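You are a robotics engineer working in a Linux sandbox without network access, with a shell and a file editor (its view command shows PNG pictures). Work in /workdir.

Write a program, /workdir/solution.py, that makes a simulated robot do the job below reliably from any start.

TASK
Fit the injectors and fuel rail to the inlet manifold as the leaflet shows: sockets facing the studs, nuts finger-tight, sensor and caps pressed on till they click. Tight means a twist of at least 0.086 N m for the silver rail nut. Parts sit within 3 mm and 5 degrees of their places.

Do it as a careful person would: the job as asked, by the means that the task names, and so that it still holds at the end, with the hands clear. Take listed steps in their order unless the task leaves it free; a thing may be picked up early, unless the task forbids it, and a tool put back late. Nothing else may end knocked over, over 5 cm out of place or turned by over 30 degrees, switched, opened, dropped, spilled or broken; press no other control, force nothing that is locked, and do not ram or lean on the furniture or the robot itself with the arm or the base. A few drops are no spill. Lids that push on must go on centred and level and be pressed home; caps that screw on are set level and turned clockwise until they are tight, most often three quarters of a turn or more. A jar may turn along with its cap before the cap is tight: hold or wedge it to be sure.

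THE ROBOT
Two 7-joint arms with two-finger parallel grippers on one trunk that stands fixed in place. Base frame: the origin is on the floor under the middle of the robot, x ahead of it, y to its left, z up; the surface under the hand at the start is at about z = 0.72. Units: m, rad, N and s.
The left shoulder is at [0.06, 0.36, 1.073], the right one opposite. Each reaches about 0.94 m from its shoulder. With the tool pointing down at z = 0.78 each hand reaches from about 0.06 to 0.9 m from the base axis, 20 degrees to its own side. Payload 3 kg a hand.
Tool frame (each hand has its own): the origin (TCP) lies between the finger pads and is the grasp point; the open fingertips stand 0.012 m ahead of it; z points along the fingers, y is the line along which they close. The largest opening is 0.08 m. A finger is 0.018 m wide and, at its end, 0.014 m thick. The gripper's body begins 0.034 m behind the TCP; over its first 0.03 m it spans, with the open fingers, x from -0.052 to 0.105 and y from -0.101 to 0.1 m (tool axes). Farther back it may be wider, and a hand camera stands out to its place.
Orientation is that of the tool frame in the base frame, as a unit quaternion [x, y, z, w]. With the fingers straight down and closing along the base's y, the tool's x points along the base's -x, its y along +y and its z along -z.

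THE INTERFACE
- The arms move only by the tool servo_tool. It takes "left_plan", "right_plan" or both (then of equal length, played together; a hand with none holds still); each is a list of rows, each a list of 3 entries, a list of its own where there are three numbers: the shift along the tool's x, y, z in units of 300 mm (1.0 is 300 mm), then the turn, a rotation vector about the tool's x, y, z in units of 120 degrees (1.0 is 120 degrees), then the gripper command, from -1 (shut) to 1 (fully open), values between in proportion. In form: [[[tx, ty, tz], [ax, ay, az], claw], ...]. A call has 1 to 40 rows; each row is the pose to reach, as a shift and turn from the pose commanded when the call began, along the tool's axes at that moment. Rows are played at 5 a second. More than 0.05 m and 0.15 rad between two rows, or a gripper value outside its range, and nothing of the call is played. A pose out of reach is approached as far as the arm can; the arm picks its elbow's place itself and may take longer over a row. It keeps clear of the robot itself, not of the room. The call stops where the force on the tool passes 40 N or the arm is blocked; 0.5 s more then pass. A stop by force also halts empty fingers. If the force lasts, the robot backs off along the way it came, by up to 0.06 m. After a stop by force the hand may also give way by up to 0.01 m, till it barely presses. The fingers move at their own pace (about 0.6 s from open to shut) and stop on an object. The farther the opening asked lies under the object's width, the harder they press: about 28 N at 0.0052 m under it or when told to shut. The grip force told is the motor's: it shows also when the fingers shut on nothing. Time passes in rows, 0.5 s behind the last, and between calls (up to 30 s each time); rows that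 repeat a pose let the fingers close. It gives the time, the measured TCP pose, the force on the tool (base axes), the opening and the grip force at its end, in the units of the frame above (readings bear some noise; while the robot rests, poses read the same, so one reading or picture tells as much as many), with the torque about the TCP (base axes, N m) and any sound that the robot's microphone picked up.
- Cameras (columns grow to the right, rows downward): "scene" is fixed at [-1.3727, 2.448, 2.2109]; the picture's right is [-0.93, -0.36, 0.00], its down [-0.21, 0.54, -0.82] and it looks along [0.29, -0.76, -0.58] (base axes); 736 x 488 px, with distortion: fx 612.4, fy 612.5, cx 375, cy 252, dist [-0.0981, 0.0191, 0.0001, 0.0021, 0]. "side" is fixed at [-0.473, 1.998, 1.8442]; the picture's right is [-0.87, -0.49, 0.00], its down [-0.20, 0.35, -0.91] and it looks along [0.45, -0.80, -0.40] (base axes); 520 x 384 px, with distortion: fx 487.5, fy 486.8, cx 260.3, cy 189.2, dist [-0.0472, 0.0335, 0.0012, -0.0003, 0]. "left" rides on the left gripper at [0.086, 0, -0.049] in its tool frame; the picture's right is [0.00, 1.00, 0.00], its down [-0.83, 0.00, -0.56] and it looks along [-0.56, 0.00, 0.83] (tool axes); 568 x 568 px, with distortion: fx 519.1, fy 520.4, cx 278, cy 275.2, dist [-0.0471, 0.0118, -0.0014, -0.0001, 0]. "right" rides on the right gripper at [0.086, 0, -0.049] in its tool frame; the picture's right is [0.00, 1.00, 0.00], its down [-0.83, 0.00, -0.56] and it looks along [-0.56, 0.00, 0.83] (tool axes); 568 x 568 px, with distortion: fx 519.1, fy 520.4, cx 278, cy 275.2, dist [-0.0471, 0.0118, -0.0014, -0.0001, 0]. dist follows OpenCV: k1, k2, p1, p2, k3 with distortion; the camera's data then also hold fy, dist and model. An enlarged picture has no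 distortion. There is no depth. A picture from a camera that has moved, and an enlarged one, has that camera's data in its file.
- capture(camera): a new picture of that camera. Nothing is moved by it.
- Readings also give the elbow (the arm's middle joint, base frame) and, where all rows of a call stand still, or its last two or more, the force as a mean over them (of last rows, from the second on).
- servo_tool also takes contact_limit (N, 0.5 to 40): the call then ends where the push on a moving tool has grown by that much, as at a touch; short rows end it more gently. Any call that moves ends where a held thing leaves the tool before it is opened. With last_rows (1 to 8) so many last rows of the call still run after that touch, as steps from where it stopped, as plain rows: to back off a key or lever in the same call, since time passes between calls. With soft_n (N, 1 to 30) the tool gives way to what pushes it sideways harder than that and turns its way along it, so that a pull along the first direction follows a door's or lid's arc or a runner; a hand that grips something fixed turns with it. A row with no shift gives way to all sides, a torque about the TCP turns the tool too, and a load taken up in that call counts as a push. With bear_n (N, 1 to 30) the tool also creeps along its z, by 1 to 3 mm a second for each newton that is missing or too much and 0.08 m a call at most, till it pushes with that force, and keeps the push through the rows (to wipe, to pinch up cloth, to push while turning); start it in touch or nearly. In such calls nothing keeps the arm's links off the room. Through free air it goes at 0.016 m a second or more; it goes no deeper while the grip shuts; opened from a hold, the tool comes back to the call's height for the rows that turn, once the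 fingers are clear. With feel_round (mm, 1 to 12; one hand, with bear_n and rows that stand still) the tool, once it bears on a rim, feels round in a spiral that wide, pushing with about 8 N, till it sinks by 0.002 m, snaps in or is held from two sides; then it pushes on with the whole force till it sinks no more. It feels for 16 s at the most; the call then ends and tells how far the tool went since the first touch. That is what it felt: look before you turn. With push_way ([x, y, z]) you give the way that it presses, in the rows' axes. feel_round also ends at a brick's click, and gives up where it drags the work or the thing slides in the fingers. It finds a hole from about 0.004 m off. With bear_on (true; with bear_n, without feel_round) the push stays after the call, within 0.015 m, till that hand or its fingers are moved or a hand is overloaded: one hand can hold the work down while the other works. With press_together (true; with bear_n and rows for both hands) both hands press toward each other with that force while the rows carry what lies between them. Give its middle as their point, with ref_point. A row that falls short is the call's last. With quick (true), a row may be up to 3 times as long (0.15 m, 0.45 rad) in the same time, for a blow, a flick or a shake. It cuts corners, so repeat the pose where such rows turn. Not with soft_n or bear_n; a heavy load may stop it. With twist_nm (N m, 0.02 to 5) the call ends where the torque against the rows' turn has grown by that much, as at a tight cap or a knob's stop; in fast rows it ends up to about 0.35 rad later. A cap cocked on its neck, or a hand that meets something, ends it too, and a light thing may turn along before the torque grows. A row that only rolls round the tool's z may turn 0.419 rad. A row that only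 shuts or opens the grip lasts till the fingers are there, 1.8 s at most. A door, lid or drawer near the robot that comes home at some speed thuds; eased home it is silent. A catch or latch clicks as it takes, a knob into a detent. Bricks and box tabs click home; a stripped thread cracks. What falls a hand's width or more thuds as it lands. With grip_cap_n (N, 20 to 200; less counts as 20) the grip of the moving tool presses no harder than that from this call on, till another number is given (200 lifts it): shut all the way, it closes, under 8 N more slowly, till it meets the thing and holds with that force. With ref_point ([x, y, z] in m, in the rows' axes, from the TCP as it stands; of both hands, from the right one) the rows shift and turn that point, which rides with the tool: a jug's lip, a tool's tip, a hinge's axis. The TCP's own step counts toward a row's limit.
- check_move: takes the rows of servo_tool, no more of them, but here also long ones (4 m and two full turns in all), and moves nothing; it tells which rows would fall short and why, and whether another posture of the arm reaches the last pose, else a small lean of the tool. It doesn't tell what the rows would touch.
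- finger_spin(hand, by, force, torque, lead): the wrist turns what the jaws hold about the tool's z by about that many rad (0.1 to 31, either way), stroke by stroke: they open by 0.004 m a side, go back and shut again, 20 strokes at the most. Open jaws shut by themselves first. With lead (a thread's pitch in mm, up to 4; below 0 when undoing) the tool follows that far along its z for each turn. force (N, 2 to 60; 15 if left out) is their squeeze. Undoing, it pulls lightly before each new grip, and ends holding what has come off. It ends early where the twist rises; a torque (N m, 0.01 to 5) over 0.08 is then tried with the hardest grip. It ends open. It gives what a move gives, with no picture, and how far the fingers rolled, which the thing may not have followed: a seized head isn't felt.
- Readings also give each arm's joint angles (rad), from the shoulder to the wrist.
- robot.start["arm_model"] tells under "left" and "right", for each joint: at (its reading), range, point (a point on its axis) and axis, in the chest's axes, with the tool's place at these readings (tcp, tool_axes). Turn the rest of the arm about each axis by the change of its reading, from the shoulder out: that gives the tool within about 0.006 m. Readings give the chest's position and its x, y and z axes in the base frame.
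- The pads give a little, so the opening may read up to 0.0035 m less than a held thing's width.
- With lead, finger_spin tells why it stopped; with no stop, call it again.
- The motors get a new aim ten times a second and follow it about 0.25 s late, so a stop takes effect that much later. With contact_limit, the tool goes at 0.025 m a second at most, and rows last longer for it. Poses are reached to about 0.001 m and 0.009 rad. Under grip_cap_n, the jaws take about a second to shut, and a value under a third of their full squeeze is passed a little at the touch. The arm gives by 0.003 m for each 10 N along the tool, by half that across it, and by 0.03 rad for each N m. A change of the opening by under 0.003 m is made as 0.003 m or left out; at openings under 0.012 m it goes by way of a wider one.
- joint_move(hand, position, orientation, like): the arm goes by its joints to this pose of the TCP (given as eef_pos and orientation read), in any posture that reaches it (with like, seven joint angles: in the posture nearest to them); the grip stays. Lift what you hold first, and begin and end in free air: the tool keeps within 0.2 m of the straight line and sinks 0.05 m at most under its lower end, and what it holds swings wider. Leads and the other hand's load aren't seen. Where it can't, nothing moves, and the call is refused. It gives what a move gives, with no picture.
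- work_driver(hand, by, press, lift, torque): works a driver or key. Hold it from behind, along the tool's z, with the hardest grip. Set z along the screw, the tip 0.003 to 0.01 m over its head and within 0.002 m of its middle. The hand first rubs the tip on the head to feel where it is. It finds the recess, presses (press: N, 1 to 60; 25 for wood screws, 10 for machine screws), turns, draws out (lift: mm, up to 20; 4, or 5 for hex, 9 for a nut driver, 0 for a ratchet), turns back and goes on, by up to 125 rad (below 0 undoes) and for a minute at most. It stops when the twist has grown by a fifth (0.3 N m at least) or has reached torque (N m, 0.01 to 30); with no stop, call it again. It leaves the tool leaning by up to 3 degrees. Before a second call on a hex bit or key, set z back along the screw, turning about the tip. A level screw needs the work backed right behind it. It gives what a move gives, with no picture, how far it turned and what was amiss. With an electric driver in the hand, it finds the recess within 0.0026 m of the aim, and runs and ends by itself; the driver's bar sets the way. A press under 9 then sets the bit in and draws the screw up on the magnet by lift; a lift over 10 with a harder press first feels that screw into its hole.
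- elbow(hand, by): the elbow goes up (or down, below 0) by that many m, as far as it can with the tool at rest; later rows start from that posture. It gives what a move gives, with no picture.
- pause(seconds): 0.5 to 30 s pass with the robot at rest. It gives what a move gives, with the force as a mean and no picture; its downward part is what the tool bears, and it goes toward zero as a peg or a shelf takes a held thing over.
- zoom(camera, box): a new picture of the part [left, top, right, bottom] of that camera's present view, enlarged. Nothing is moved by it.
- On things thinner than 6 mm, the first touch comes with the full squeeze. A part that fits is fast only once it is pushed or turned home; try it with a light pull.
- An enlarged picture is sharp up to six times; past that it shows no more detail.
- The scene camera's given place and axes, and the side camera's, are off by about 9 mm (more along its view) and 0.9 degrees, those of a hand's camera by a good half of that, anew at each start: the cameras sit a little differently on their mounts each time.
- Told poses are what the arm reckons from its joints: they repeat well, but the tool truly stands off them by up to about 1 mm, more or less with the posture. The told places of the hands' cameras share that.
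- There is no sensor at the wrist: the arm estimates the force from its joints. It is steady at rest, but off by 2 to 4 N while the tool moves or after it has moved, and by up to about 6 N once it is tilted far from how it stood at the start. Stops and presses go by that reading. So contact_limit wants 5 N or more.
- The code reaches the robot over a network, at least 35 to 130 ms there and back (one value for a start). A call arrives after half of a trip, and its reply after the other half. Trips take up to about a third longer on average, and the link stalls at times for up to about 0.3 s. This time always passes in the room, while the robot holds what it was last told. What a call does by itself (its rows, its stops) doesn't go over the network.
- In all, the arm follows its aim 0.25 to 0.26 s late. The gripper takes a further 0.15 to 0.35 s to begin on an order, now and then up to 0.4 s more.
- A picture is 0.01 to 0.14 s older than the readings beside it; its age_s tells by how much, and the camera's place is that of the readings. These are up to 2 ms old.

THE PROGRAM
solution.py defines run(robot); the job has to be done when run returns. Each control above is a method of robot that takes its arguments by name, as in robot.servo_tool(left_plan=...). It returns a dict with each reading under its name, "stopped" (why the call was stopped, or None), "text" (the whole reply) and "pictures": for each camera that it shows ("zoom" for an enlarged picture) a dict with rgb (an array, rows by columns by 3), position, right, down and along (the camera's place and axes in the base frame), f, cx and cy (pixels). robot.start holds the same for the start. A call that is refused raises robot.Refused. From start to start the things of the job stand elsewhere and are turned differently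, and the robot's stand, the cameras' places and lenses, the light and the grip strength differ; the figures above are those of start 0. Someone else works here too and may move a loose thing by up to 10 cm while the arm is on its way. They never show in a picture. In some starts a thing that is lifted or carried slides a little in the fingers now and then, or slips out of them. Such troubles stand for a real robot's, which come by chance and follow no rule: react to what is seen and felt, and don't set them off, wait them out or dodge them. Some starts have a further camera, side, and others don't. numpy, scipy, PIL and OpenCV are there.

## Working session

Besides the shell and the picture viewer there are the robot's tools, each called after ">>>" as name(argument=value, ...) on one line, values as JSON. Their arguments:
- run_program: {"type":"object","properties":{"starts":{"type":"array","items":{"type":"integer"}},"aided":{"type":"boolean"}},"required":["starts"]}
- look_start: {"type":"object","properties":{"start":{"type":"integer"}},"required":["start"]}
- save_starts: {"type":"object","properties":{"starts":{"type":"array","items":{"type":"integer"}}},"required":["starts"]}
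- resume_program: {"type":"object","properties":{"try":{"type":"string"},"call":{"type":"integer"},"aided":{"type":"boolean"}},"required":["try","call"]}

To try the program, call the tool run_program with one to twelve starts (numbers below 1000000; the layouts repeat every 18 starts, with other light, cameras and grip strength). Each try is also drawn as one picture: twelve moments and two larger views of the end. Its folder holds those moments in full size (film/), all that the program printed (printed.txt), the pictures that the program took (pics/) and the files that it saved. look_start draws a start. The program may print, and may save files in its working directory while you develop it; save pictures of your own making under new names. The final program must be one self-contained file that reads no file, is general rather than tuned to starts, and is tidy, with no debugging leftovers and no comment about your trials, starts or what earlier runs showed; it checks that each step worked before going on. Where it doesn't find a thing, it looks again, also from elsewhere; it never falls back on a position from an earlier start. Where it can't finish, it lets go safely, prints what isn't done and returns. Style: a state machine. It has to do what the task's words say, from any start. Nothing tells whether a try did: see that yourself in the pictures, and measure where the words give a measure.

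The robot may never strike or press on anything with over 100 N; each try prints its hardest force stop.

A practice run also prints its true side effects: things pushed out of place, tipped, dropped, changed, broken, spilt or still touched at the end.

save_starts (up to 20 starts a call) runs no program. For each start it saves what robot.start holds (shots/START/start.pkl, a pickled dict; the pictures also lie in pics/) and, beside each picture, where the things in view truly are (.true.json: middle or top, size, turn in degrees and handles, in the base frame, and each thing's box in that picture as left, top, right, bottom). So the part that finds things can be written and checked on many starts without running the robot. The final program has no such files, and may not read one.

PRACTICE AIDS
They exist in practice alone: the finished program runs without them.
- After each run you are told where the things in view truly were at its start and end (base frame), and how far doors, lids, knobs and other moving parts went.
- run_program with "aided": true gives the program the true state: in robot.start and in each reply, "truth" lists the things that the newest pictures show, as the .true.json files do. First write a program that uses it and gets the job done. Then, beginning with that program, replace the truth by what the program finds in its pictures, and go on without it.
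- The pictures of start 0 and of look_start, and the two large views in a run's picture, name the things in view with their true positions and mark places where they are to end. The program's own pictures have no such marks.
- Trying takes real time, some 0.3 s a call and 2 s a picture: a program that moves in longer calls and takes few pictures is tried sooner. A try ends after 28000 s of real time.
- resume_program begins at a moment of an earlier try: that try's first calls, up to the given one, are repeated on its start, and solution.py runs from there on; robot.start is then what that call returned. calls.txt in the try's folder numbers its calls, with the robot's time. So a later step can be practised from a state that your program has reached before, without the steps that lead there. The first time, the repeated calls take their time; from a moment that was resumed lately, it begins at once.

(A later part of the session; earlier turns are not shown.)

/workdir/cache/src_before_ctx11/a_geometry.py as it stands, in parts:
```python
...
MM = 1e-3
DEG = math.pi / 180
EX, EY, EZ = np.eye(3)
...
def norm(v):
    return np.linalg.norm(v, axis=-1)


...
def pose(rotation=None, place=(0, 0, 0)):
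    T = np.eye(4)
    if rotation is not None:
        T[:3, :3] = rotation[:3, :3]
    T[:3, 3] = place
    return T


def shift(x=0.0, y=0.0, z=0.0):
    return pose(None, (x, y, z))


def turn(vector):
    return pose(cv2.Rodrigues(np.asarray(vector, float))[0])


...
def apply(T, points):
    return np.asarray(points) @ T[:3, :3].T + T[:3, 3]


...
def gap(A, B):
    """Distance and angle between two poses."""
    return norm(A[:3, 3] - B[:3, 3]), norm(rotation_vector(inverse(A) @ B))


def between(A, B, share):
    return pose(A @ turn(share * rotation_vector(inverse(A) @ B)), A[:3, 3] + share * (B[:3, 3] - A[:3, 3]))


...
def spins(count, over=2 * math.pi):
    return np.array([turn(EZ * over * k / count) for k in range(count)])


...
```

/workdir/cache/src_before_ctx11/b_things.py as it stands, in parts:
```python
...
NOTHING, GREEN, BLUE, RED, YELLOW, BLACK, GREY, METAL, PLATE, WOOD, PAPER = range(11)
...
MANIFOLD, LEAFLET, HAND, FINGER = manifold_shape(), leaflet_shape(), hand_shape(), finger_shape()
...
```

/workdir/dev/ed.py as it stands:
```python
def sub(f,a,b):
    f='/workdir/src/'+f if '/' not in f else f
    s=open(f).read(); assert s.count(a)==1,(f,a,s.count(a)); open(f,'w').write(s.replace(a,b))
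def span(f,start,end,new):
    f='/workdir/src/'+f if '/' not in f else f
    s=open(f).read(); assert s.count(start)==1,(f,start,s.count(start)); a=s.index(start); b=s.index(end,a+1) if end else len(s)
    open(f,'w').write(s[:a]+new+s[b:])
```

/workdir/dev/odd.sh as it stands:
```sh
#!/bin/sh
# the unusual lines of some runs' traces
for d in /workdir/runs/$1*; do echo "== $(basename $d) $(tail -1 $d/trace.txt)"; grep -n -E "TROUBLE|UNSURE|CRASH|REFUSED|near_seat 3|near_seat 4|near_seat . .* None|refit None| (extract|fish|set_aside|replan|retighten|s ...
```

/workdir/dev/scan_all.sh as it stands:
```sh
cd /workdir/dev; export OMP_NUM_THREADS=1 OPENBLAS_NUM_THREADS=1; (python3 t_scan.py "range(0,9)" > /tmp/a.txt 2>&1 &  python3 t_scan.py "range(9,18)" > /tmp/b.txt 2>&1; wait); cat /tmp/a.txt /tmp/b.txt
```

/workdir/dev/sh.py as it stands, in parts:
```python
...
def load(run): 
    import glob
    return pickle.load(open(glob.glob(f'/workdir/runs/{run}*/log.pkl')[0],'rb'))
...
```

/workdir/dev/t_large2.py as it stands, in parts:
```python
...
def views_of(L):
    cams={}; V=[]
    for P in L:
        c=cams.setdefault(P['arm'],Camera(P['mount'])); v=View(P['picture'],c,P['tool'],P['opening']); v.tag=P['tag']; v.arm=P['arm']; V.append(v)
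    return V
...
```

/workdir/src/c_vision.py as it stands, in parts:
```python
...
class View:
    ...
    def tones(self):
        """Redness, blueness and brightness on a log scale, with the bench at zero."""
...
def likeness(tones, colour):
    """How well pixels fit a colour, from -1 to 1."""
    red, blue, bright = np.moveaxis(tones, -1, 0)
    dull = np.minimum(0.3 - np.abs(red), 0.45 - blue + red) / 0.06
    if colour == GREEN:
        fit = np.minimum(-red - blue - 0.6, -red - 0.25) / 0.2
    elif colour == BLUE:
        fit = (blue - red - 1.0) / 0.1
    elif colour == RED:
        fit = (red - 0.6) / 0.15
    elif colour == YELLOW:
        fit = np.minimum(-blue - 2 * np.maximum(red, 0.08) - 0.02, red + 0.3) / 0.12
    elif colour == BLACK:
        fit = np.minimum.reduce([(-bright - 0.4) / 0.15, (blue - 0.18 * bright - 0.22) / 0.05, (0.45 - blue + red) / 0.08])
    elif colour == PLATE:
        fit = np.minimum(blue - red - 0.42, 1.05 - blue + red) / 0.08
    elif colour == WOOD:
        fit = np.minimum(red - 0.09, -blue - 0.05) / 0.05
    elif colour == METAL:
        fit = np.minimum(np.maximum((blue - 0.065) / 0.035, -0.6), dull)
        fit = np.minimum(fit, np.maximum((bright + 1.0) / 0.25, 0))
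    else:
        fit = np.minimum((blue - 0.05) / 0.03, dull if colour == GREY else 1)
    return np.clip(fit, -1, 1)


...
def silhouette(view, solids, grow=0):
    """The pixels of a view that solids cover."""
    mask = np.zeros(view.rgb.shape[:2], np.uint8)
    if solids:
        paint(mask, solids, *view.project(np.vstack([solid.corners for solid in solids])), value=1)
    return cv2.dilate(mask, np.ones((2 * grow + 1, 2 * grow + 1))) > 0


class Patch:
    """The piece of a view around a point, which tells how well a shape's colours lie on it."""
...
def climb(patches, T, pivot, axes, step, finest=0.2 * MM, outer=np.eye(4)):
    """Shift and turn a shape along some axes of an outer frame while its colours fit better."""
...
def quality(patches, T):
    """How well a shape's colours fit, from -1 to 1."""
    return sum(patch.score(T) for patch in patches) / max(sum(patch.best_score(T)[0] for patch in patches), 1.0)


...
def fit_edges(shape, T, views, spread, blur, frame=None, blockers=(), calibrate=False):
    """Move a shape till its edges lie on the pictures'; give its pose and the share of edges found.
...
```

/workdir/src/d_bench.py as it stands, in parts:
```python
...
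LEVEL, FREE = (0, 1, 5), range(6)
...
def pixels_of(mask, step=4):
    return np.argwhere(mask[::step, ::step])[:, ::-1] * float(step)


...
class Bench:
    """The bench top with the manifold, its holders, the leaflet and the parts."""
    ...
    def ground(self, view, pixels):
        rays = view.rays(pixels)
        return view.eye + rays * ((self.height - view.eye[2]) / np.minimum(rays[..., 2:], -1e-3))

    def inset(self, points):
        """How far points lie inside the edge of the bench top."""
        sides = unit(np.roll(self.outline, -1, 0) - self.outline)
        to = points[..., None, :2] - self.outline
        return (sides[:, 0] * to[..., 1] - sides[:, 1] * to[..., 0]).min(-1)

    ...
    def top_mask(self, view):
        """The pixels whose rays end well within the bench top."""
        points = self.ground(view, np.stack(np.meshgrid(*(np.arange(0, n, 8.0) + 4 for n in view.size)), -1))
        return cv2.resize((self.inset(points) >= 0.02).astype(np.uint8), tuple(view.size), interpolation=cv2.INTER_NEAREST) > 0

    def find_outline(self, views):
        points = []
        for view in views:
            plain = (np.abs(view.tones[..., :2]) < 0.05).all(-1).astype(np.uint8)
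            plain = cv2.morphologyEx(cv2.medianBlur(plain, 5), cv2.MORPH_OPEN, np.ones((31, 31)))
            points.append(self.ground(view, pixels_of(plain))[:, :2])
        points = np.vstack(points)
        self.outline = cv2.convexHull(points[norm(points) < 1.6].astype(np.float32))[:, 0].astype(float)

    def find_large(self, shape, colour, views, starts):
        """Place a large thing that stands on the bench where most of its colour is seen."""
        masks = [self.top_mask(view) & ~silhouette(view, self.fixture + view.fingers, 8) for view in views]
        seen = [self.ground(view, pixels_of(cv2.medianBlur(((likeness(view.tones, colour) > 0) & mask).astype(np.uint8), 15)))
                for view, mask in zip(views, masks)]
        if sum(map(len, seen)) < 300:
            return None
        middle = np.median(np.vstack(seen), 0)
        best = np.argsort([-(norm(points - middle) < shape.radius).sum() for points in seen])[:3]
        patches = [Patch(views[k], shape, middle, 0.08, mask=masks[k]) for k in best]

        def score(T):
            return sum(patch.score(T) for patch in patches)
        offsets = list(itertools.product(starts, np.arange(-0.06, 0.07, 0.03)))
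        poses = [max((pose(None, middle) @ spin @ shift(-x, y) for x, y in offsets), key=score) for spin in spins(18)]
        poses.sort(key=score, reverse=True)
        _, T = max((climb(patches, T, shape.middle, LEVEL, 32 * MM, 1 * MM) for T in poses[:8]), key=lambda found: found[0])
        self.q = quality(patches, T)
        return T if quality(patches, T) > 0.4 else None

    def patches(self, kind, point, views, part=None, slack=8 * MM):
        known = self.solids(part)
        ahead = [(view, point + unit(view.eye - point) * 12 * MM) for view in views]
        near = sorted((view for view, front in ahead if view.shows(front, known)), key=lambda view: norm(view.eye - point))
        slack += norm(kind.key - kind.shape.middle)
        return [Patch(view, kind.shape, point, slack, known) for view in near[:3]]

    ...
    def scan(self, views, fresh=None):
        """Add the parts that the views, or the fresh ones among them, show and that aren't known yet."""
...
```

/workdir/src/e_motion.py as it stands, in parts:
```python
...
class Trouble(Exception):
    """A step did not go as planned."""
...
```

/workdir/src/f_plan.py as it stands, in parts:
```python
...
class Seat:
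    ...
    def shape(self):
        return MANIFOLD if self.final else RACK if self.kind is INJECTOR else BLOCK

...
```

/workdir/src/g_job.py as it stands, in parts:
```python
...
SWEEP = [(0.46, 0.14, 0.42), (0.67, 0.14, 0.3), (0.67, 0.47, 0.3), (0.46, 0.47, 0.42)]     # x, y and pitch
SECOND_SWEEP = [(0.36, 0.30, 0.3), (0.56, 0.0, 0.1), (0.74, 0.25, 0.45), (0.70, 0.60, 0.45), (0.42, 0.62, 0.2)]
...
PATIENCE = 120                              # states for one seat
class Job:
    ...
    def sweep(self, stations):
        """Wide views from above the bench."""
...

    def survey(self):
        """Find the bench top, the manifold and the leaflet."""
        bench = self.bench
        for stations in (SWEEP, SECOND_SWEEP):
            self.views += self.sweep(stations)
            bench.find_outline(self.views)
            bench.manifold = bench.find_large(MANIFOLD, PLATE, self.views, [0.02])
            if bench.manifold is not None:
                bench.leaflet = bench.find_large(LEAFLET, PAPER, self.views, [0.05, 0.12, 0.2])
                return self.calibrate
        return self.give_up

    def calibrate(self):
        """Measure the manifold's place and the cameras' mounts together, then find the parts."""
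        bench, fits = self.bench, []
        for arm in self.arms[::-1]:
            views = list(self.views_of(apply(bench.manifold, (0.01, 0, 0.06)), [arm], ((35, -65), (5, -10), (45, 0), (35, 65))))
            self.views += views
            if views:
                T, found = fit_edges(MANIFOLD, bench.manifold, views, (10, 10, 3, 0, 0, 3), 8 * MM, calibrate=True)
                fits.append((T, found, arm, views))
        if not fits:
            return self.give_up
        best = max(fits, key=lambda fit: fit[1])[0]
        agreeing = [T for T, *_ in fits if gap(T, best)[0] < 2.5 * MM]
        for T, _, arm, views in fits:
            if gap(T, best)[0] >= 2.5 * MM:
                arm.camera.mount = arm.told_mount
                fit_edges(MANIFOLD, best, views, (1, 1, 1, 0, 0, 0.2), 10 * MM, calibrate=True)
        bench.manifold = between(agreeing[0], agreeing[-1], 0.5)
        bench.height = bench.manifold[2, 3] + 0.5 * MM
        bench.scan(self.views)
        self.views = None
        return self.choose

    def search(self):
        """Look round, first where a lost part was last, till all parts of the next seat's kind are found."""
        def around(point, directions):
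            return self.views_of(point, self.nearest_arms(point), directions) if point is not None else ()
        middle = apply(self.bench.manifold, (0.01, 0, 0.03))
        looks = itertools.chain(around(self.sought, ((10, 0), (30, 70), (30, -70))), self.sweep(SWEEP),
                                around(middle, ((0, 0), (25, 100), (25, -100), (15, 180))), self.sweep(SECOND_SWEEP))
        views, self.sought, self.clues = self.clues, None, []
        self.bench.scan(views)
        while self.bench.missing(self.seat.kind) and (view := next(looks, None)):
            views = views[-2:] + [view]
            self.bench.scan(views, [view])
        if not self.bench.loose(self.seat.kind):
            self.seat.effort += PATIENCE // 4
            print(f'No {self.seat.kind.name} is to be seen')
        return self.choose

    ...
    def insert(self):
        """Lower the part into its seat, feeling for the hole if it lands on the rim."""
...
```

```bash
cd /workdir; cat > /tmp/e.py <<'E'
import sys; sys.path.insert(0,'/workdir/dev')
from ed import *
sub('c_vision.py','''    else:
        fit = np.minimum((blue - 0.05) / 0.03, dull if colour == GREY else 1)
''','''    elif colour == PAPER:
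        fit = (blue - 0.09) / 0.03
    else:
        fit = np.minimum((blue - 0.05) / 0.03, dull)
''')
span('d_bench.py','    def find_outline(self, views):','    def patches(self','''    def find_outline(self, views):
        """The bench top is the least rectangle round all that has its colour."""
        points = []
        for view in views:
            plain = (np.abs(view.tones[..., :2]) < 0.05).all(-1).astype(np.uint8)
            plain = cv2.morphologyEx(cv2.medianBlur(plain, 5), cv2.MORPH_OPEN, np.ones((31, 31)))
            points.append(self.ground(view, pixels_of(plain))[:, :2])
        points = np.vstack(points)
        corners = cv2.boxPoints(cv2.minAreaRect(points[norm(points) < 1.6].astype(np.float32)))
        self.outline = cv2.convexHull(corners)[:, 0].astype(float)

    def find_large(self, shape, colour, views, known, depths):
        """Place a large thing that stands on the bench where most of its colour is seen, which is at some depth of its x."""
        masks = [self.top_mask(view) & ~silhouette(view, known + view.fingers, 8) for view in views]
        seen = [self.ground(view, pixels_of(cv2.medianBlur(((likeness(view.tones, colour) > 0) & mask).astype(np.uint8), 15)))
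                for view, mask in zip(views, masks)]
        points = np.vstack(seen)
        if len(points) < 300:
            return None
        middle = np.median(max((points[norm(points - point) < shape.radius] for point in points[::20]), key=len), 0)
        best = np.argsort([-(norm(some - middle) < shape.radius).sum() for some in seen])[:3]
        patches = [Patch(views[k], shape, middle, 0.08, mask=masks[k]) for k in best]

        def score(T):
            return sum(patch.score(T) for patch in patches)
        offsets = list(itertools.product(depths, np.arange(-0.06, 0.07, 0.03)))
        poses = [max((pose(None, middle) @ spin @ shift(-x, y) for x, y in offsets), key=score) for spin in spins(18)]
        _, T = max((climb(patches, T, shape.middle, LEVEL, 32 * MM, 1 * MM) for T in poses), key=lambda found: found[0])
        self.q = quality(patches, T)
        return T if quality(patches, T) > 0.45 else None

''')
span('g_job.py','    def survey(self):','    def search(self):','''    def survey(self):
        """Find the bench top, the manifold and the leaflet."""
        bench, self.views = self.bench, self.views[-8:]
        for stations in (SWEEP, SECOND_SWEEP):
            self.views += self.sweep(stations)
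            bench.find_outline(self.views)
            bench.manifold = bench.find_large(MANIFOLD, PLATE, self.views, [], (-0.01, 0.02, 0.05))
            if bench.manifold is not None:
                bench.leaflet = bench.find_large(LEAFLET, PAPER, self.views, bench.fixture, (0.05, 0.12, 0.2))
                if bench.leaflet is not None:
                    break
        return self.give_up if bench.manifold is None else self.calibrate

    def calibrate(self):
        """Measure the manifold's place and the cameras' mounts together, then find the parts."""
        bench, fits = self.bench, []
        for arm in self.arms[::-1]:
            views = list(self.views_of(apply(bench.manifold, (0.01, 0, 0.06)), [arm], ((35, -65), (5, -10), (45, 0), (35, 65))))
            self.views += views
            if views:
                T, found = fit_edges(MANIFOLD, bench.manifold, views, (10, 10, 3, 0, 0, 3), 8 * MM, calibrate=True)
                fits.append((found, T, arm, views))
        most, best, *_ = max(fits, key=lambda fit: fit[0], default=(0, None))
        agreeing = {arm: T for _, T, arm, _ in fits if most > 0.44 and gap(T, best)[0] < 2.5 * MM}
        for _, _, arm, views in fits:
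            if arm not in agreeing:
                arm.camera.mount = arm.told_mount
                if agreeing:
                    fit_edges(MANIFOLD, best, views, (1, 1, 1, 0, 0, 0.2), 10 * MM, calibrate=True)
        if not agreeing:
            self.seats[-1].effort += PATIENCE // 4
            raise Trouble("the manifold's edges are not where they should be")
        bench.manifold = between(*(agreeing.get(arm, best) for arm in self.arms), 0.5)
        bench.height = bench.manifold[2, 3] + 0.5 * MM
        bench.scan(self.views)
        self.views = None
        return self.choose

''')
E
./py /tmp/e.py; cat > dev/t_large3.py <<'E'
from t_large2 import *
files=sorted(glob.glob('/workdir/cache/sv_*.pk'),key=lambda f:(int(f.split('start')[1][:-3])%18,f))
LEAF={}
for f in files:
    n=int(f.split('start')[1][:-3]); L,S1,S2=pickle.load(open(f,'rb'))
    if n not in (56,128,153): LEAF.setdefault(n%18,[]).append((S1['leaflet'],S2['manifold']))
rows=[]
for f in files[int(sys.argv[1])::2]:
    L,S1,S2=pickle.load(open(f,'rb')); V=views_of(L); n=int(f.split('start')[1][:-3])
    for use in ('survey','all'):
        views=[v for v in V if v.tag=='survey' or use=='all']; B=Bench(); t=time.process_time(); B.find_outline(views)
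        B.manifold=M=B.find_large(MANIFOLD,PLATE,views,[],[-0.01,0.02,0.05]); q=B.q
        C=B.find_large(LEAFLET,PAPER,views,B.fixture,[0.05,0.12,0.2]); q2=B.q; t=time.process_time()-t
        leaf=LEAF[n%18][-1][0]; leaf=pose(leaf,np.mean([l[:3,3] for l,_ in LEAF[n%18]],0)); man=LEAF[n%18][-1][1]
        g=lambda A,B:(999,999) if A is None else (gap(A,B)[0]*1e3,gap(A,B)[1]/DEG)
        print(use,n%18,n,*('%.2f'%x for x in (*g(M,man),q,*g(C,leaf),q2,t,B.inset(man[:3,3]))),flush=True)
E
(./py dev/t_large3.py 0 > /tmp/l0.txt 2>&1 &  ./py dev/t_large3.py 1 > /tmp/l1.txt 2>&1; wait); cat > /tmp/s.py <<'E'
import numpy as np
np.set_printoptions(precision=2,suppress=True,linewidth=150)
for use in ('survey','all'):
    r=np.array([[float(x) for x in l.split()[1:]] for f in ('/tmp/l0.txt','/tmp/l1.txt') for l in open(f) if l.startswith(use)])
    print(use,len(r),'man off,deg,q | leaf off,deg,q | t inset'); print(r[:,2:].min(0)); print(np.median(r[:,2:],0)); print(r[:,2:].max(0)); print(r[(r[:,5]>15)|(r[:,2]>15)|(r[:,6]>3.5)])
E
./py /tmp/s.py; tail -3 /tmp/l0.txt
```

```text
survey 82 man off,deg,q | leaf off,deg,q | t inset
[0.83 0.   0.61 1.02 0.   0.75 1.65 0.32]
[4.04 0.18 0.73 3.74 0.51 0.84 1.77 0.33]
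[ 12.52   1.23   0.84 196.92 179.94   0.91   1.92   0.34]
[[  7.     7.     4.56   0.5    0.76 196.92 177.61   0.85   1.82   0.33]
 [  6.   114.     5.67   0.65   0.74 194.   179.94   0.81   1.87   0.34]]
all 82 man off,deg,q | leaf off,deg,q | t inset
[0.85 0.02 0.56 0.8  0.   0.75 2.61 0.32]
[2.96 0.2  0.68 4.48 0.5  0.84 3.21 0.33]
[ 11.32   1.2    0.78 206.64 179.89   0.89   3.87   0.34]
[[  9.    63.     2.27   0.03   0.71 206.64 179.89   0.8    2.74   0.33]
 [  2.   128.     1.47   0.7    0.72  15.29   0.25   0.87   2.86   0.33]
 [ 10.    10.     0.85   0.32   0.75 198.29 178.57   0.82   3.04   0.34]]
all 17 71 4.70 0.95 0.57 6.04 0.11 0.87 2.61 0.33
survey 17 125 7.12 0.13 0.70 6.74 0.53 0.84 1.76 0.33
all 17 125 2.94 0.13 0.66 3.54 1.66 0.84 2.66 0.33
```

```bash
cd /workdir; dev/odd.sh 035_start150; dev/odd.sh 035_start151; dev/odd.sh 035_start152; dev/odd.sh 035_start154; dev/odd.sh 035_start148
```

```text
== 035_start150 END t 1162.2 real 1172
4: cpu 76.3|46:[24] t157 c82 p25 inspect|50:[26] t177 c86 p27 extract|53:[28] t177 c86 p27 inspect|57:[30] t205 c90 p29 extract|60:[32] t205 c90 p29 inspect|64:[34] t227 c94 p31 extract|128:[68] t381 c165 p43 search|149: near_seat 3 injector (array([-0. , 0.2, 0.3]), array([-0.2, -0.1, 0.1]))|233: near_seat 3 rail nut (array([0. , 0.1, 0.5]), array([ 0.4, -0.4, 43.7]))|262: near_seat 3 yellow cap (array([-0.3, -0.3, 1.5]), array([-0.3, -0.2, -0. ]))|
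== 035_start151 END t 1150.5 real 1080
128: TROUBLE stopped in row 10 (left hand): the held thing left the tool; the commanded pose is now the measured one|132: near_seat 1 injector None|133: near_seat 3 injector None|134:[68] t383 c193 p45 search|148: TROUBLE the injector is caught|268: 368 servo_tool stopped in row 12 (left hand): the held thing left the tool; the commanded pose is now the measured one ['heard: thud']|269: TROUBLE stopped in row 12 (left hand): the held thing left the tool; the commanded pose is now the measured one|271:[134] t996 c370 p94 search|
== 035_start152 END t 1080.8 real 987
24: refit None|25:[12] t116 c58 p21 search|30: refit None|31:[15] t118 c60 p22 search|176: near_seat 3 spacer (array([-0.2, 0.9, 0.3]), array([ 0.2, -0. , -0. ]))|222: TROUBLE stopped in row 12 (right hand): the held thing left the tool; the commanded pose is now the measured one|224:[111] t706 c292 p73 search|322: near_seat 4 air sensor (array([ 0.1, -0.1, -0.1]), array([-0.4, 1.6, -0.4]))|
== 035_start154 END t 1078.3 real 1066
4: cpu 32.1|11: TROUBLE the grip on the seal is wrong|30: refit None|31:[15] t128 c63 p22 search|
== 035_start148 END t 1053.0 real 1037
4: cpu 42.5|139: TROUBLE the grip on the spacer is wrong|206: near_seat 3 rail nut (array([ 0.2, 0. , -0.1]), array([ 0.3, -0.3, 12.6]))|
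```

```bash
cd /workdir; cat > /tmp/e.py <<'E'
import sys; sys.path.insert(0,'/workdir/dev')
from ed import *
sub('d_bench.py','''    def find_large(self, shape, colour, views, known, depths):
        """Place a large thing that stands on the bench where most of its colour is seen, which is at some depth of its x."""
''','''    def find_large(self, shape, colour, views, known, depths, headings):
        """Place a large thing on the bench where most of its colour is seen, starting from some depths and headings."""
''')
sub('d_bench.py','''        poses = [max((pose(None, middle) @ spin @ shift(-x, y) for x, y in offsets), key=score) for spin in spins(18)]
''','''        poses = [max((pose(turn(by * DEG * EZ), middle) @ shift(-x, y) for x, y in offsets), key=score) for by in headings]
''')
sub('g_job.py','''self.views, [], (-0.01, 0.02, 0.05))''','''self.views, [], (-0.01, 0.02, 0.05), range(0, 360, 20))''')
sub('g_job.py','''self.views, bench.fixture, (0.05, 0.12, 0.2))''','''self.views, bench.fixture, (0.05, 0.12, 0.2), range(-75, 76, 15))''')
sub('g_job.py','''"""Find the bench top, the manifold and the leaflet."""''','''"""Find the bench top, the manifold and the leaflet, whose printed side faces the robot."""''')
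E
./py /tmp/e.py; sed -i 's/\[-0.01,0.02,0.05\])/[-0.01,0.02,0.05],range(0,360,20))/; s/\[0.05,0.12,0.2\])/[0.05,0.12,0.2],range(-75,76,15))/' dev/t_large3.py; (./py dev/t_large3.py 0 > /tmp/l0.txt 2>&1 &  ./py dev/t_large3.py 1 > /tmp/l1.txt 2>&1; wait); ./py /tmp/s.py; dev/tr.sh 035_start150 1 2; dev/tr.sh 035_start150 22 38;  dev/tr.sh 035_start150 67 70; echo; dev/tr.sh 035_start151 60 80
```

```text
survey 82 man off,deg,q | leaf off,deg,q | t inset
[0.83 0.   0.61 1.05 0.   0.74 1.51 0.32]
[4.04 0.18 0.73 3.62 0.43 0.84 1.68 0.33]
[12.52  1.23  0.84 11.28  3.65  0.91  1.86  0.34]
[[ 12.   102.     5.94   0.1    0.68  11.01   3.65   0.84   1.72   0.33]]
all 82 man off,deg,q | leaf off,deg,q | t inset
[0.85 0.02 0.56 0.85 0.   0.74 2.56 0.32]
[2.96 0.2  0.68 4.42 0.47 0.84 3.12 0.33]
[11.32  1.2   0.78 15.12  2.81  0.89  4.07  0.34]
[[  2.   128.     1.47   0.7    0.72  15.12   0.39   0.87   2.72   0.33]]
[1] t25 c18 p8 calibrate | missing {} | cpu 76.3
[2] t58 c37 p16 choose | l seal at [-16 288 7] -> SEAT c3.7 th0 pick0 tip7 w19+14
[22] t157 c81 p24 check | near_seat 1 seal (([-0.1, 0. , -0.3]), ([0.1, -0.2, -0. ]))
[23] t157 c82 p25 choose | cpu 7.8
[24] t157 c82 p25 inspect | refit (([0., 0., 0.]), '0 deg', 'sharp 0.52')
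[25] t177 c86 p27 choose | cpu 6.5
[26] t177 c86 p27 extract
[27] t177 c86 p27 choose | cpu 6.7
[28] t177 c86 p27 inspect | refit (([0., 0., 0.]), '0 deg', 'sharp 0.52')
[29] t205 c90 p29 choose | cpu 5.8
[30] t205 c90 p29 extract
[31] t205 c90 p29 choose | cpu 5.9
[32] t205 c90 p29 inspect | refit (([0., 0., 0.]), '0 deg', 'sharp 0.52')
[33] t227 c94 p31 choose | cpu 6.3
[34] t227 c94 p31 extract
[35] t227 c94 p31 choose | l injector at [-228 363 9] -> spot[0.56 0.36] c13.0 th105 pick15 tip34 w17+14 | cpu 6.0
[36] t227 c94 p31 approach | refit (([0.6, -0.3, 0.1]), '0 deg', 'sharp 0.51') | l injector at [-227 363 9] -> spot[0.56 0.36] c1.8 th105 pick15 tip34 w17+14
[37] t249 c96 p32 pick
[38] t257 c101 p32 carry | slide [-0.1 0.5 -0.2] [0.7 -0.3 0.1] drift [0. 0. 0.] open 15.7
[67] t381 c165 p43 choose
[68] t381 c165 p43 search | missing {} | cpu 5.4
[69] t438 c197 p58 choose | l injector at [51 405 21] -> SEAT c10.0 th48 pick47 tip75 w11+14
[70] t438 c197 p58 approach | refit (([-7.3, 3.3, 7.8]), '5 deg', 'sharp 0.45') | l injector at [43 408 29] -> SEAT c6.0 th48 pick43 tip54 w30+14 | cpu 7.0

[60] t353 c174 p41 release
[61] t356 c177 p41 choose | l injector at [35 325 59] -> SEAT c1.3 th0 pick0 tip53 w17+14
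[62] t356 c177 p41 approach | refit (([1.6, 0.5, 0.1]), '1 deg', 'sharp 0.59') | l injector at [37 325 59] -> SEAT c1.0 th0 pick1 tip53 w17+14
[63] t362 c179 p42 pick
[64] t370 c184 p42 carry | 185 row 10 (left hand): the held thing left the tool | TROUBLE stopped in row 10 (left hand): the held thing left the tool
[65] t372 c185 p42 recover
[66] t372 c185 p42 release
[67] t376 c188 p42 check | near_seat 1 injector None | near_seat 3 injector None
[68] t383 c193 p45 search | missing {}
[69] t391 c195 p46 choose
[70] t391 c195 p46 review | near_seat 2 seal (([-0.3, -0.4, 0.4]), ([-0.2, -0.3, -0. ])) | near_seat 2 injector (([0.3, 0.4, -0.3]), ([0.2, -0. , 1. ])) | near_seat 2 injector (([0.4, 0.3, -0.1]), ([0.5, 0.1, 0.8]))
[71] t398 c205 p54 choose | l injector at [47 163 8] -> spot[0.4 0.27] c14.2 th80 pick16 tip37 w17+14
[72] t398 c205 p54 approach | refit (([-0.4, -0.4, 3.2]), '3 deg', 'sharp 0.50') | l injector at [46 163 11] -> spot[0.4 0.27] c2.5 th80 pick19 tip37 w17+14
[73] t420 c211 p57 pick | 216 row 5 (left hand): touch | TROUBLE the injector is caught
[74] t428 c216 p57 recover | 217 row 4 (left hand): touch
[75] t429 c217 p57 release
[76] t433 c220 p57 choose | l injector at [44 164 9] -> holder(35, 270) c8.8 th80 pick11 tip55 w30+14
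[77] t433 c220 p57 approach | refit (([-0.3, -0.4, 13.6]), '7 deg', 'sharp 0.50') | l injector at [43 163 23] -> holder(35, 270) c4.1 th80 pick18 tip55 w30+14
[78] t443 c226 p60 approach | refit (([0.2, -0.5, -0.5]), '1 deg', 'sharp 0.56') | l injector at [43 163 22] -> holder(35, 270) c4.1 th80 pick19 tip55 w30+14
[79] t444 c228 p61 pick
[80] t453 c233 p61 carry | slide [-1.5 0. -2.5] [-0.6 2.4 0.2] drift [-0. -0. -0.] open 29.3
```

```bash
cd /workdir; sed -i '/self.q = quality/d' src/d_bench.py; awk 'length>130{print FILENAME":"FNR": "$0}' src/*.py; ./build.sh dev/x_run.py; ./py -c "import solution"
```

```text
(no output)
```

>>> run_program(starts=[153,155,156,157,158,159,160,161], aided=false)

```text
start 153: the program ran to its end; ended at 1040 s after 384 calls; force stops 0; side effects: none; picture: runs/036_start153/film.png
truly, at the start (base frame, m): injector seal middle [0.573, 0.269, 0.726], turned 64.0 degrees; fuel injector middle [0.753, 0.318, 0.728], turned 7.0 degrees; injector seal middle [0.461, 0.008, 0.726], turned -94.0 degrees; fuel injector middle [0.66, 0.103, 0.728], turned -53.0 degrees; injector seal middle [0.474, 0.369, 0.726], turned -27.0 degrees; fuel injector middle [0.515, 0.169, 0.728], turned -149.0 degrees; rail spacer middle [0.502, -0.097, 0.735], turned -167.0 degrees; rail spacer middle [0.687, -0.246, 0.735], turned 142.0 degrees; fuel rail middle [0.678, -0.553, 0.74], turned -11.0 degrees; silver rail nut middle [0.597, -0.408, 0.725], turned -89.0 degrees; air sensor middle [0.792, 0.146, 0.731], turned -19.0 degrees; yellow vacuum cap middle [0.543, -0.279, 0.728], turned 106.0 degrees; red valve cap middle [0.57, 0.198, 0.728], turned 113.0 degrees
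truly, at the end (base frame, m): injector seal middle [0.628, -0.07, 0.782], turned 60.0 degrees; fuel injector middle [0.621, 0.008, 0.804], turned -91.0 degrees; injector seal middle [0.628, -0.148, 0.782], turned -115.0 degrees; fuel injector middle [0.621, -0.148, 0.804], turned -90.0 degrees; injector seal middle [0.628, 0.008, 0.782], turned -90.0 degrees; fuel injector middle [0.621, -0.07, 0.804], turned -90.0 degrees; rail spacer middle [0.588, -0.108, 0.843], turned -159.0 degrees; rail spacer middle [0.588, -0.031, 0.843], turned 161.0 degrees; fuel rail middle [0.609, -0.059, 0.854], turned -90.0 degrees; air sensor middle [0.696, -0.01, 0.802], turned -90.0 degrees; yellow vacuum cap middle [0.703, -0.13, 0.801], turned 74.0 degrees; red valve cap middle [0.629, -0.158, 0.871], turned 111.0 degrees
The job is done.

start 155: the program ran to its end; ended at 1102 s after 437 calls; force stops 0; side effects: none; picture: runs/036_start155/film.png
truly, at the start (base frame, m): injector seal middle [0.538, 0.447, 0.726], turned -53.0 degrees; fuel injector middle [0.607, 0.172, 0.756], turned 32.0 degrees; fuel injector middle [0.71, 0.437, 0.728], turned -112.0 degrees; injector seal middle [0.526, 0.562, 0.726], turned -87.0 degrees; fuel injector middle [0.462, 0.318, 0.728], turned -111.0 degrees; rail spacer middle [0.473, 0.026, 0.735], turned -147.0 degrees; rail spacer middle [0.638, -0.201, 0.735], turned 86.0 degrees; fuel rail middle [0.485, -0.306, 0.74], turned -20.0 degrees; silver rail nut middle [0.485, 0.159, 0.725], turned -25.0 degrees; silver rail nut middle [0.647, -0.067, 0.725], turned 0.0 degrees; air sensor middle [0.495, 0.39, 0.731], turned -71.0 degrees; yellow vacuum cap middle [0.683, -0.173, 0.728], turned -12.0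 degrees; red valve cap middle [0.694, 0.302, 0.728], turned -32.0 degrees
truly, at the end (base frame, m): injector seal middle [0.578, 0.13, 0.782], turned -67.0 degrees; fuel injector middle [0.571, 0.052, 0.804], turned -90.0 degrees; fuel injector middle [0.571, 0.208, 0.804], turned -90.0 degrees; injector seal middle [0.578, 0.052, 0.782], turned -150.0 degrees; fuel injector middle [0.571, 0.13, 0.804], turned -90.0 degrees; fuel rail middle [0.558, 0.142, 0.854], turned -90.0 degrees; silver rail nut middle [0.538, 0.169, 0.868], turned -135.0 degrees; air sensor middle [0.646, 0.19, 0.802], turned -90.0 degrees; red valve cap middle [0.577, 0.042, 0.871], turned -54.0 degrees
Trouble in pick: the grip on the seal is wrong
The job is done.

start 156: the program ran to its end; ended at 1072 s after 397 calls; force stops 0; side effects: none; picture: runs/036_start156/film.png
truly, at the start (base frame, m): injector seal middle [0.716, 0.496, 0.726], turned 94.0 degrees; fuel injector middle [0.667, 0.289, 0.729], turned -60.0 degrees; injector seal middle [0.751, 0.186, 0.726], turned 48.0 degrees; fuel injector middle [0.806, 0.55, 0.728], turned 175.0 degrees; injector seal middle [0.492, 0.532, 0.726], turned 145.0 degrees; fuel injector middle [0.5, 0.202, 0.728], turned -22.0 degrees; rail spacer middle [0.501, -0.231, 0.735], turned 44.0 degrees; rail spacer middle [0.459, 0.094, 0.735], turned 63.0 degrees; fuel rail middle [0.73, -0.27, 0.74], turned 91.0 degrees; silver rail nut middle [0.718, -0.048, 0.725], turned -172.0 degrees; silver rail nut middle [0.645, -0.193, 0.725], turned 109.0 degrees; air sensor middle [0.564, 0.334, 0.731], turned 151.0 degrees; yellow vacuum cap middle [0.435, 0.035, 0.728], turned 146.0 degrees; red valve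 cap middle [0.563, 0.388, 0.728], turned 178.0 degrees
truly, at the end (base frame, m): injector seal middle [0.628, 0.052, 0.782], turned 26.0 degrees; fuel injector middle [0.621, 0.053, 0.804], turned -90.0 degrees; injector seal middle [0.628, 0.13, 0.782], turned 46.0 degrees; fuel injector middle [0.621, 0.208, 0.804], turned -90.0 degrees; injector seal middle [0.627, 0.208, 0.782], turned 178.0 degrees; fuel injector middle [0.621, 0.13, 0.804], turned -90.0 degrees; rail spacer middle [0.588, 0.169, 0.843], turned 53.0 degrees; rail spacer middle [0.588, 0.092, 0.843], turned 76.0 degrees; fuel rail middle [0.608, 0.141, 0.854], turned -90.0 degrees; silver rail nut middle [0.588, 0.169, 0.868], turned -129.0 degrees; silver rail nut middle [0.588, 0.091, 0.868], turned 90.0 degrees; air sensor middle [0.696, 0.19, 0.802], turned -90.0 degrees; yellow vacuum cap middle [0.703, 0.07, 0.801], turned 129.0 degrees; red valve cap middle [0.628, 0.043, 0.871], turned 171.0 degrees
Trouble in pick: the grip on the seal is wrong
The job is done.

start 157: the program ran to its end; ended at 1277 s after 490 calls; force stops 0; side effects: none; picture: runs/036_start157/film.png
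truly, at the start (base frame, m): injector seal middle [0.434, 0.448, 0.726], turned 19.0 degrees; fuel injector middle [0.688, 0.6, 0.728], turned -89.0 degrees; injector seal middle [0.658, 0.354, 0.726], turned -168.0 degrees; fuel injector middle [0.48, 0.597, 0.728], turned 47.0 degrees; injector seal middle [0.386, 0.336, 0.726], turned -147.0 degrees; fuel injector middle [0.465, 0.137, 0.728], turned 62.0 degrees; rail spacer middle [0.626, -0.037, 0.735], turned 7.0 degrees; rail spacer middle [0.417, 0.062, 0.735], turned -46.0 degrees; fuel rail middle [0.743, -0.267, 0.74], turned 5.0 degrees; silver rail nut middle [0.459, -0.229, 0.725], turned -9.0 degrees; silver rail nut middle [0.795, -0.152, 0.725], turned 125.0 degrees; air sensor middle [0.557, 0.405, 0.731], turned 113.0 degrees; yellow vacuum cap middle [0.5, -0.154, 0.728], turned -114.0 degrees; red valve cap middle [0.696, 0.38, 0.728], turned 14.0 degrees; leaflet middle [0.843, 0.246, 0.853], turned -93.0 degrees
truly, at the end (base frame, m): injector seal middle [0.578, 0.208, 0.782], turned 27.0 degrees; fuel injector middle [0.571, 0.052, 0.804], turned -90.0 degrees; injector seal middle [0.578, 0.052, 0.782], turned 154.0 degrees; fuel injector middle [0.571, 0.208, 0.804], turned -90.0 degrees; injector seal middle [0.578, 0.13, 0.782], turned -152.0 degrees; fuel injector middle [0.571, 0.13, 0.804], turned -90.0 degrees; rail spacer middle [0.538, 0.169, 0.843], turned 8.0 degrees; rail spacer middle [0.538, 0.091, 0.843], turned -42.0 degrees; fuel rail middle [0.558, 0.141, 0.854], turned -90.0 degrees; silver rail nut middle [0.538, 0.169, 0.868], turned -17.0 degrees; silver rail nut middle [0.538, 0.091, 0.868], turned 121.0 degrees; air sensor middle [0.646, 0.19, 0.802],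 turned -90.0 degrees; yellow vacuum cap middle [0.653, 0.07, 0.801], turned -121.0 degrees; red valve cap middle [0.578, 0.042, 0.871], turned 5.0 degrees
Trouble in pick: the grip on the seal is wrong
Trouble in carry: stopped in row 11 (left hand): the held thing left the tool; the commanded pose is now the measured one
Trouble in carry: stopped in row 30 (left hand): the held thing left the tool; the commanded pose is now the measured one
Trouble in carry: the injector has slipped out
Trouble in carry: stopped in row 7 (left hand): the held thing left the tool; the commanded pose is now the measured one
The job is done.

start 158: the program ran to its end; ended at 1080 s after 400 calls; force stops 0; side effects: none; picture: runs/036_start158/film.png
truly, at the start (base frame, m): fuel injector middle [0.667, 0.285, 0.728], turned -84.0 degrees; injector seal middle [0.683, 0.582, 0.726], turned 42.0 degrees; fuel injector middle [0.493, 0.261, 0.728], turned 82.0 degrees; injector seal middle [0.885, 0.451, 0.726], turned -50.0 degrees; fuel injector middle [0.487, 0.095, 0.728], turned 40.0 degrees; rail spacer middle [0.634, -0.091, 0.735], turned -41.0 degrees; rail spacer middle [0.765, 0.056, 0.735], turned -114.0 degrees; fuel rail middle [0.755, -0.199, 0.74], turned 108.0 degrees; silver rail nut middle [0.521, -0.325, 0.725], turned -66.0 degrees; silver rail nut middle [0.659, -0.329, 0.725], turned 151.0 degrees; air sensor middle [0.807, 0.551, 0.731], turned -34.0 degrees; red valve cap middle [0.459, 0.609, 0.728], turned -70.0 degrees
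truly, at the end (base frame, m): fuel injector middle [0.622, 0.052, 0.804], turned -90.0 degrees; injector seal middle [0.628, 0.052, 0.782], turned -44.0 degrees; fuel injector middle [0.621, 0.13, 0.804], turned -90.0 degrees; injector seal middle [0.628, 0.208, 0.782], turned -165.0 degrees; fuel injector middle [0.621, 0.208, 0.804], turned -89.0 degrees; rail spacer middle [0.588, 0.17, 0.843], turned -127.0 degrees; fuel rail middle [0.608, 0.142, 0.854], turned -90.0 degrees; air sensor middle [0.696, 0.19, 0.802], turned -90.0 degrees; red valve cap middle [0.628, 0.043, 0.871], turned -80.0 degrees
The job is done.

start 159: the program ran to its end; ended at 1013 s after 395 calls; force stops 0; side effects: none; picture: runs/036_start159/film.png
truly, at the start (base frame, m): injector seal middle [0.702, 0.323, 0.726], turned 0.0 degrees; fuel injector middle [0.551, 0.327, 0.728], turned -66.0 degrees; injector seal middle [0.473, -0.096, 0.726], turned -70.0 degrees; fuel injector middle [0.818, 0.282, 0.728], turned -65.0 degrees; injector seal middle [0.607, 0.008, 0.726], turned -32.0 degrees; fuel injector middle [0.791, -0.089, 0.728], turned -85.0 degrees; rail spacer middle [0.516, -0.235, 0.735], turned -117.0 degrees; rail spacer middle [0.497, -0.414, 0.735], turned 129.0 degrees; fuel rail middle [0.699, -0.521, 0.74], turned -179.0 degrees; silver rail nut middle [0.583, -0.373, 0.725], turned -111.0 degrees; silver rail nut middle [0.694, -0.387, 0.725], turned 68.0 degrees; air sensor middle [0.755, 0.165, 0.731], turned -10.0 degrees; yellow vacuum cap middle [0.64, -0.395, 0.728], turned -173.0 degrees; red valve cap middle [0.578, 0.049, 0.728], turned 167.0 degrees
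truly, at the end (base frame, m): injector seal middle [0.628, -0.092, 0.782], turned 4.0 degrees; fuel injector middle [0.621, -0.17, 0.804], turned -90.0 degrees; fuel injector middle [0.621, -0.092, 0.804], turned -90.0 degrees; injector seal middle [0.628, -0.169, 0.782], turned -16.0 degrees; fuel injector middle [0.622, -0.248, 0.804], turned -90.0 degrees; rail spacer middle [0.588, -0.131, 0.843], turned -115.0 degrees; rail spacer middle [0.588, -0.209, 0.843], turned 133.0 degrees; fuel rail middle [0.609, -0.159, 0.854], turned -90.0 degrees; silver rail nut middle [0.588, -0.131, 0.868], turned -120.0 degrees; silver rail nut middle [0.588, -0.209, 0.868], turned 46.0 degrees; air sensor middle [0.696, -0.11, 0.802], turned -90.0 degrees; yellow vacuum cap middle [0.703, -0.23, 0.801], turned -98.0 degrees; red valve cap middle [0.628, -0.258, 0.871], turned 149.0 degrees
The job is done.

start 160: the program ran to its end; ended at 1082 s after 424 calls; force stops 0; side effects: none; picture: runs/036_start160/film.png
truly, at the start (base frame, m): fuel injector middle [0.681, 0.604, 0.728], turned -1.0 degrees; injector seal middle [0.791, 0.428, 0.726], turned 145.0 degrees; fuel injector middle [0.553, 0.412, 0.728], turned 96.0 degrees; injector seal middle [0.584, 0.357, 0.726], turned -157.0 degrees; fuel injector middle [0.557, 0.51, 0.728], turned 59.0 degrees; rail spacer middle [0.67, -0.359, 0.735], turned -120.0 degrees; fuel rail middle [0.719, -0.213, 0.74], turned -97.0 degrees; air sensor middle [0.754, 0.49, 0.731], turned -136.0 degrees; red valve cap middle [0.535, 0.089, 0.728], turned 57.0 degrees; leaflet middle [0.882, 0.176, 0.853], turned -88.0 degrees
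truly, at the end (base frame, m): fuel injector middle [0.621, 0.158, 0.804], turned -90.0 degrees; injector seal middle [0.628, 0.158, 0.782], turned 143.0 degrees; fuel injector middle [0.621, 0.08, 0.804], turned -90.0 degrees; injector seal middle [0.628, 0.08, 0.782], turned -163.0 degrees; fuel injector middle [0.621, 0.002, 0.804], turned -90.0 degrees; fuel rail middle [0.608, 0.091, 0.854], turned -90.0 degrees; air sensor middle [0.696, 0.14, 0.802], turned -90.0 degrees; red valve cap middle [0.628, -0.008, 0.871], turned 57.0 degrees
Trouble in carry: stopped in row 5 (left hand): the held thing left the tool; the commanded pose is now the measured one
The job is done.

start 161: the program ran to its end; ended at 1118 s after 406 calls; force stops 0; side effects: none; picture: runs/036_start161/film.png
truly, at the start (base frame, m): injector seal middle [0.745, 0.308, 0.726], turned -35.0 degrees; fuel injector middle [0.746, 0.411, 0.728], turned -33.0 degrees; injector seal middle [0.525, 0.375, 0.726], turned 175.0 degrees; fuel injector middle [0.574, 0.012, 0.734], turned 98.0 degrees; injector seal middle [0.323, 0.236, 0.726], turned -167.0 degrees; fuel injector middle [0.7, 0.118, 0.728], turned 65.0 degrees; rail spacer middle [0.726, -0.062, 0.735], turned 133.0 degrees; rail spacer middle [0.38, -0.038, 0.735], turned -115.0 degrees; fuel rail middle [0.616, -0.315, 0.74], turned -101.0 degrees; silver rail nut middle [0.756, -0.113, 0.725], turned 37.0 degrees; silver rail nut middle [0.441, -0.079, 0.725], turned -49.0 degrees; air sensor middle [0.477, 0.185, 0.731], turned -72.0 degrees; yellow vacuum cap middle [0.492, -0.234, 0.728], turned -126.0 degrees; red valve cap middle [0.714, 0.191, 0.728], turned -118.0 degrees
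truly, at the end (base frame, m): injector seal middle [0.578, -0.097, 0.782], turned -120.0 degrees; fuel injector middle [0.571, 0.059, 0.804], turned -90.0 degrees; injector seal middle [0.578, -0.019, 0.782], turned -170.0 degrees; fuel injector middle [0.571, -0.019, 0.804], turned -90.0 degrees; fuel injector middle [0.571, -0.097, 0.804], turned -91.0 degrees; rail spacer middle [0.537, 0.019, 0.843], turned 123.0 degrees; fuel rail middle [0.558, -0.008, 0.854], turned -90.0 degrees; silver rail nut middle [0.538, 0.019, 0.868], turned -28.0 degrees; silver rail nut middle [0.538, -0.059, 0.868], turned -60.0 degrees; air sensor middle [0.646, 0.04, 0.802], turned -90.0 degrees; yellow vacuum cap middle [0.653, -0.08, 0.801], turned -169.0 degrees; red valve cap middle [0.577, -0.107, 0.871], turned -124.0 degrees
The job is done.
```

```bash
cd /workdir; cat > dev/endpics.py <<'E'
import sys,glob,cv2,numpy as np,pickle,os
# the last review's pictures of some runs (two nuts, two caps, sensor): two runs a row
rows=[]
ds=sorted(d for a in sys.argv[1:] for d in glob.glob(f'/workdir/runs/{a}*'))
for d in ds:
    fs=sorted(glob.glob(f'{d}/pics/*.png'),key=lambda f:int(f.split('/')[-1].split('_')[0]))[-6:]
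    ims=[cv2.resize(cv2.imread(f),(110,110),interpolation=cv2.INTER_AREA) for f in fs]
    cv2.putText(ims[0],d.split('start')[1],(3,16),0,.55,(0,255,255),2)
    rows.append(np.hstack(ims))
rows+=[rows[0]*0]*(len(rows)%2)
cv2.imwrite('/tmp/m.png',np.vstack([np.hstack(rows[k:k+2]) for k in range(0,len(rows),2)]))
E
./py dev/endpics.py 036 035_start15[0124]; dev/odd.sh 036 | sed 's/; the commanded pose is now the measured one//g; s/array//g; s/stopped in row//g' | cut -c1-700
```

```text
== 036_start153 END t 1040.1 real 969
4: cpu 42.5|46:[24] t168 c83 p25 inspect|49:[26] t179 c87 p27 extract|87: near_seat 3 injector (([-0.2, -0.6, 1.3]), ([ 0.8, -0.7, -1.3]))|
== 036_start155 END t 1102.3 real 1019
11: TROUBLE the grip on the seal is wrong|30: refit None|31:[15] t122 c63 p22 search|61:[31] t169 c95 p29 inspect|65:[33] t180 c99 p31 extract|193: near_seat 3 spacer (([ 1. , 0.4, -0.1]), ([ 0.1, -0.1, 0. ]))|259: near_seat 3 rail nut (([ 0.4, 0. , -0.1]), ([ 0.7, -0.7, 13.6]))|
== 036_start156 END t 1072.0 real 1014
4: cpu 39.7|25: TROUBLE the grip on the seal is wrong|
== 036_start157 END t 1276.8 real 1203
4: cpu 51.4|37: TROUBLE the grip on the seal is wrong|73: TROUBLE  11 (left hand): the held thing left the tool|75:[38] t261 c122 p31 search|90: TROUBLE  30 (left hand): the held thing left the tool|92:[46] t302 c141 p40 replan|95: TROUBLE the injector has slipped out|97:[49] t305 c143 p41 search|113: TROUBLE  7 (left hand): the held thing left the tool|115:[57] t343 c163 p51 search|136:[67] t393 c188 p61 inspect|139:[69] t403 c192 p63 extract|209:[105] t584 c272 p77 replan|244: near_seat 3 spacer (([0.4, 0.2, 1.3]), ([-0.1, 0.2, 0. ]))|300: near_seat 3 rail nut (([0.4, 0. , 0.5]), ([ 0.1, -0.7, 11.6]))|331: near_seat 3 yellow cap (([-0. , -0.2, 1.7]), ([ 0.1, -0. , 0.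 ]))|
== 036_start158 END t 1080.2 real 986
172: near_seat 3 spacer (([ 1. , 1. , -1.1]), ([-0.2, 0.3, -0. ]))|
== 036_start159 END t 1012.9 real 915
293: near_seat 4 air sensor (([ 0.1, -0.6, 0.7]), ([-0.6, -0.2, 0.3]))|
== 036_start160 END t 1082.3 real 1007
4: cpu 37.4|118: TROUBLE  5 (left hand): the held thing left the tool|120:[60] t359 c172 p39 search|128:[64] t366 c182 p47 inspect|193: near_seat 3 spacer (([-0.6, -0.3, 0.2]), ([-0. , 0.1, 0. ]))|270:[134] t978 c364 p90 replan|
== 036_start161 END t 1118.0 real 1012
4: cpu 31.2|48:[24] t165 c83 p25 inspect|53:[26] t178 c87 p27 extract|56:[27] t178 c87 p27 fish|59:[28] t217 c93 p28 inspect|62:[30] t226 c97 p30 extract|65:[31] t226 c97 p30 fish|69:[33] t255 c104 p31 set_aside|71:[34] t266 c109 p31 search|226: near_seat 3 rail nut (([ 0.1, -0. , -0.5]), ([ 0.2, -0.3, 30.3]))|
```

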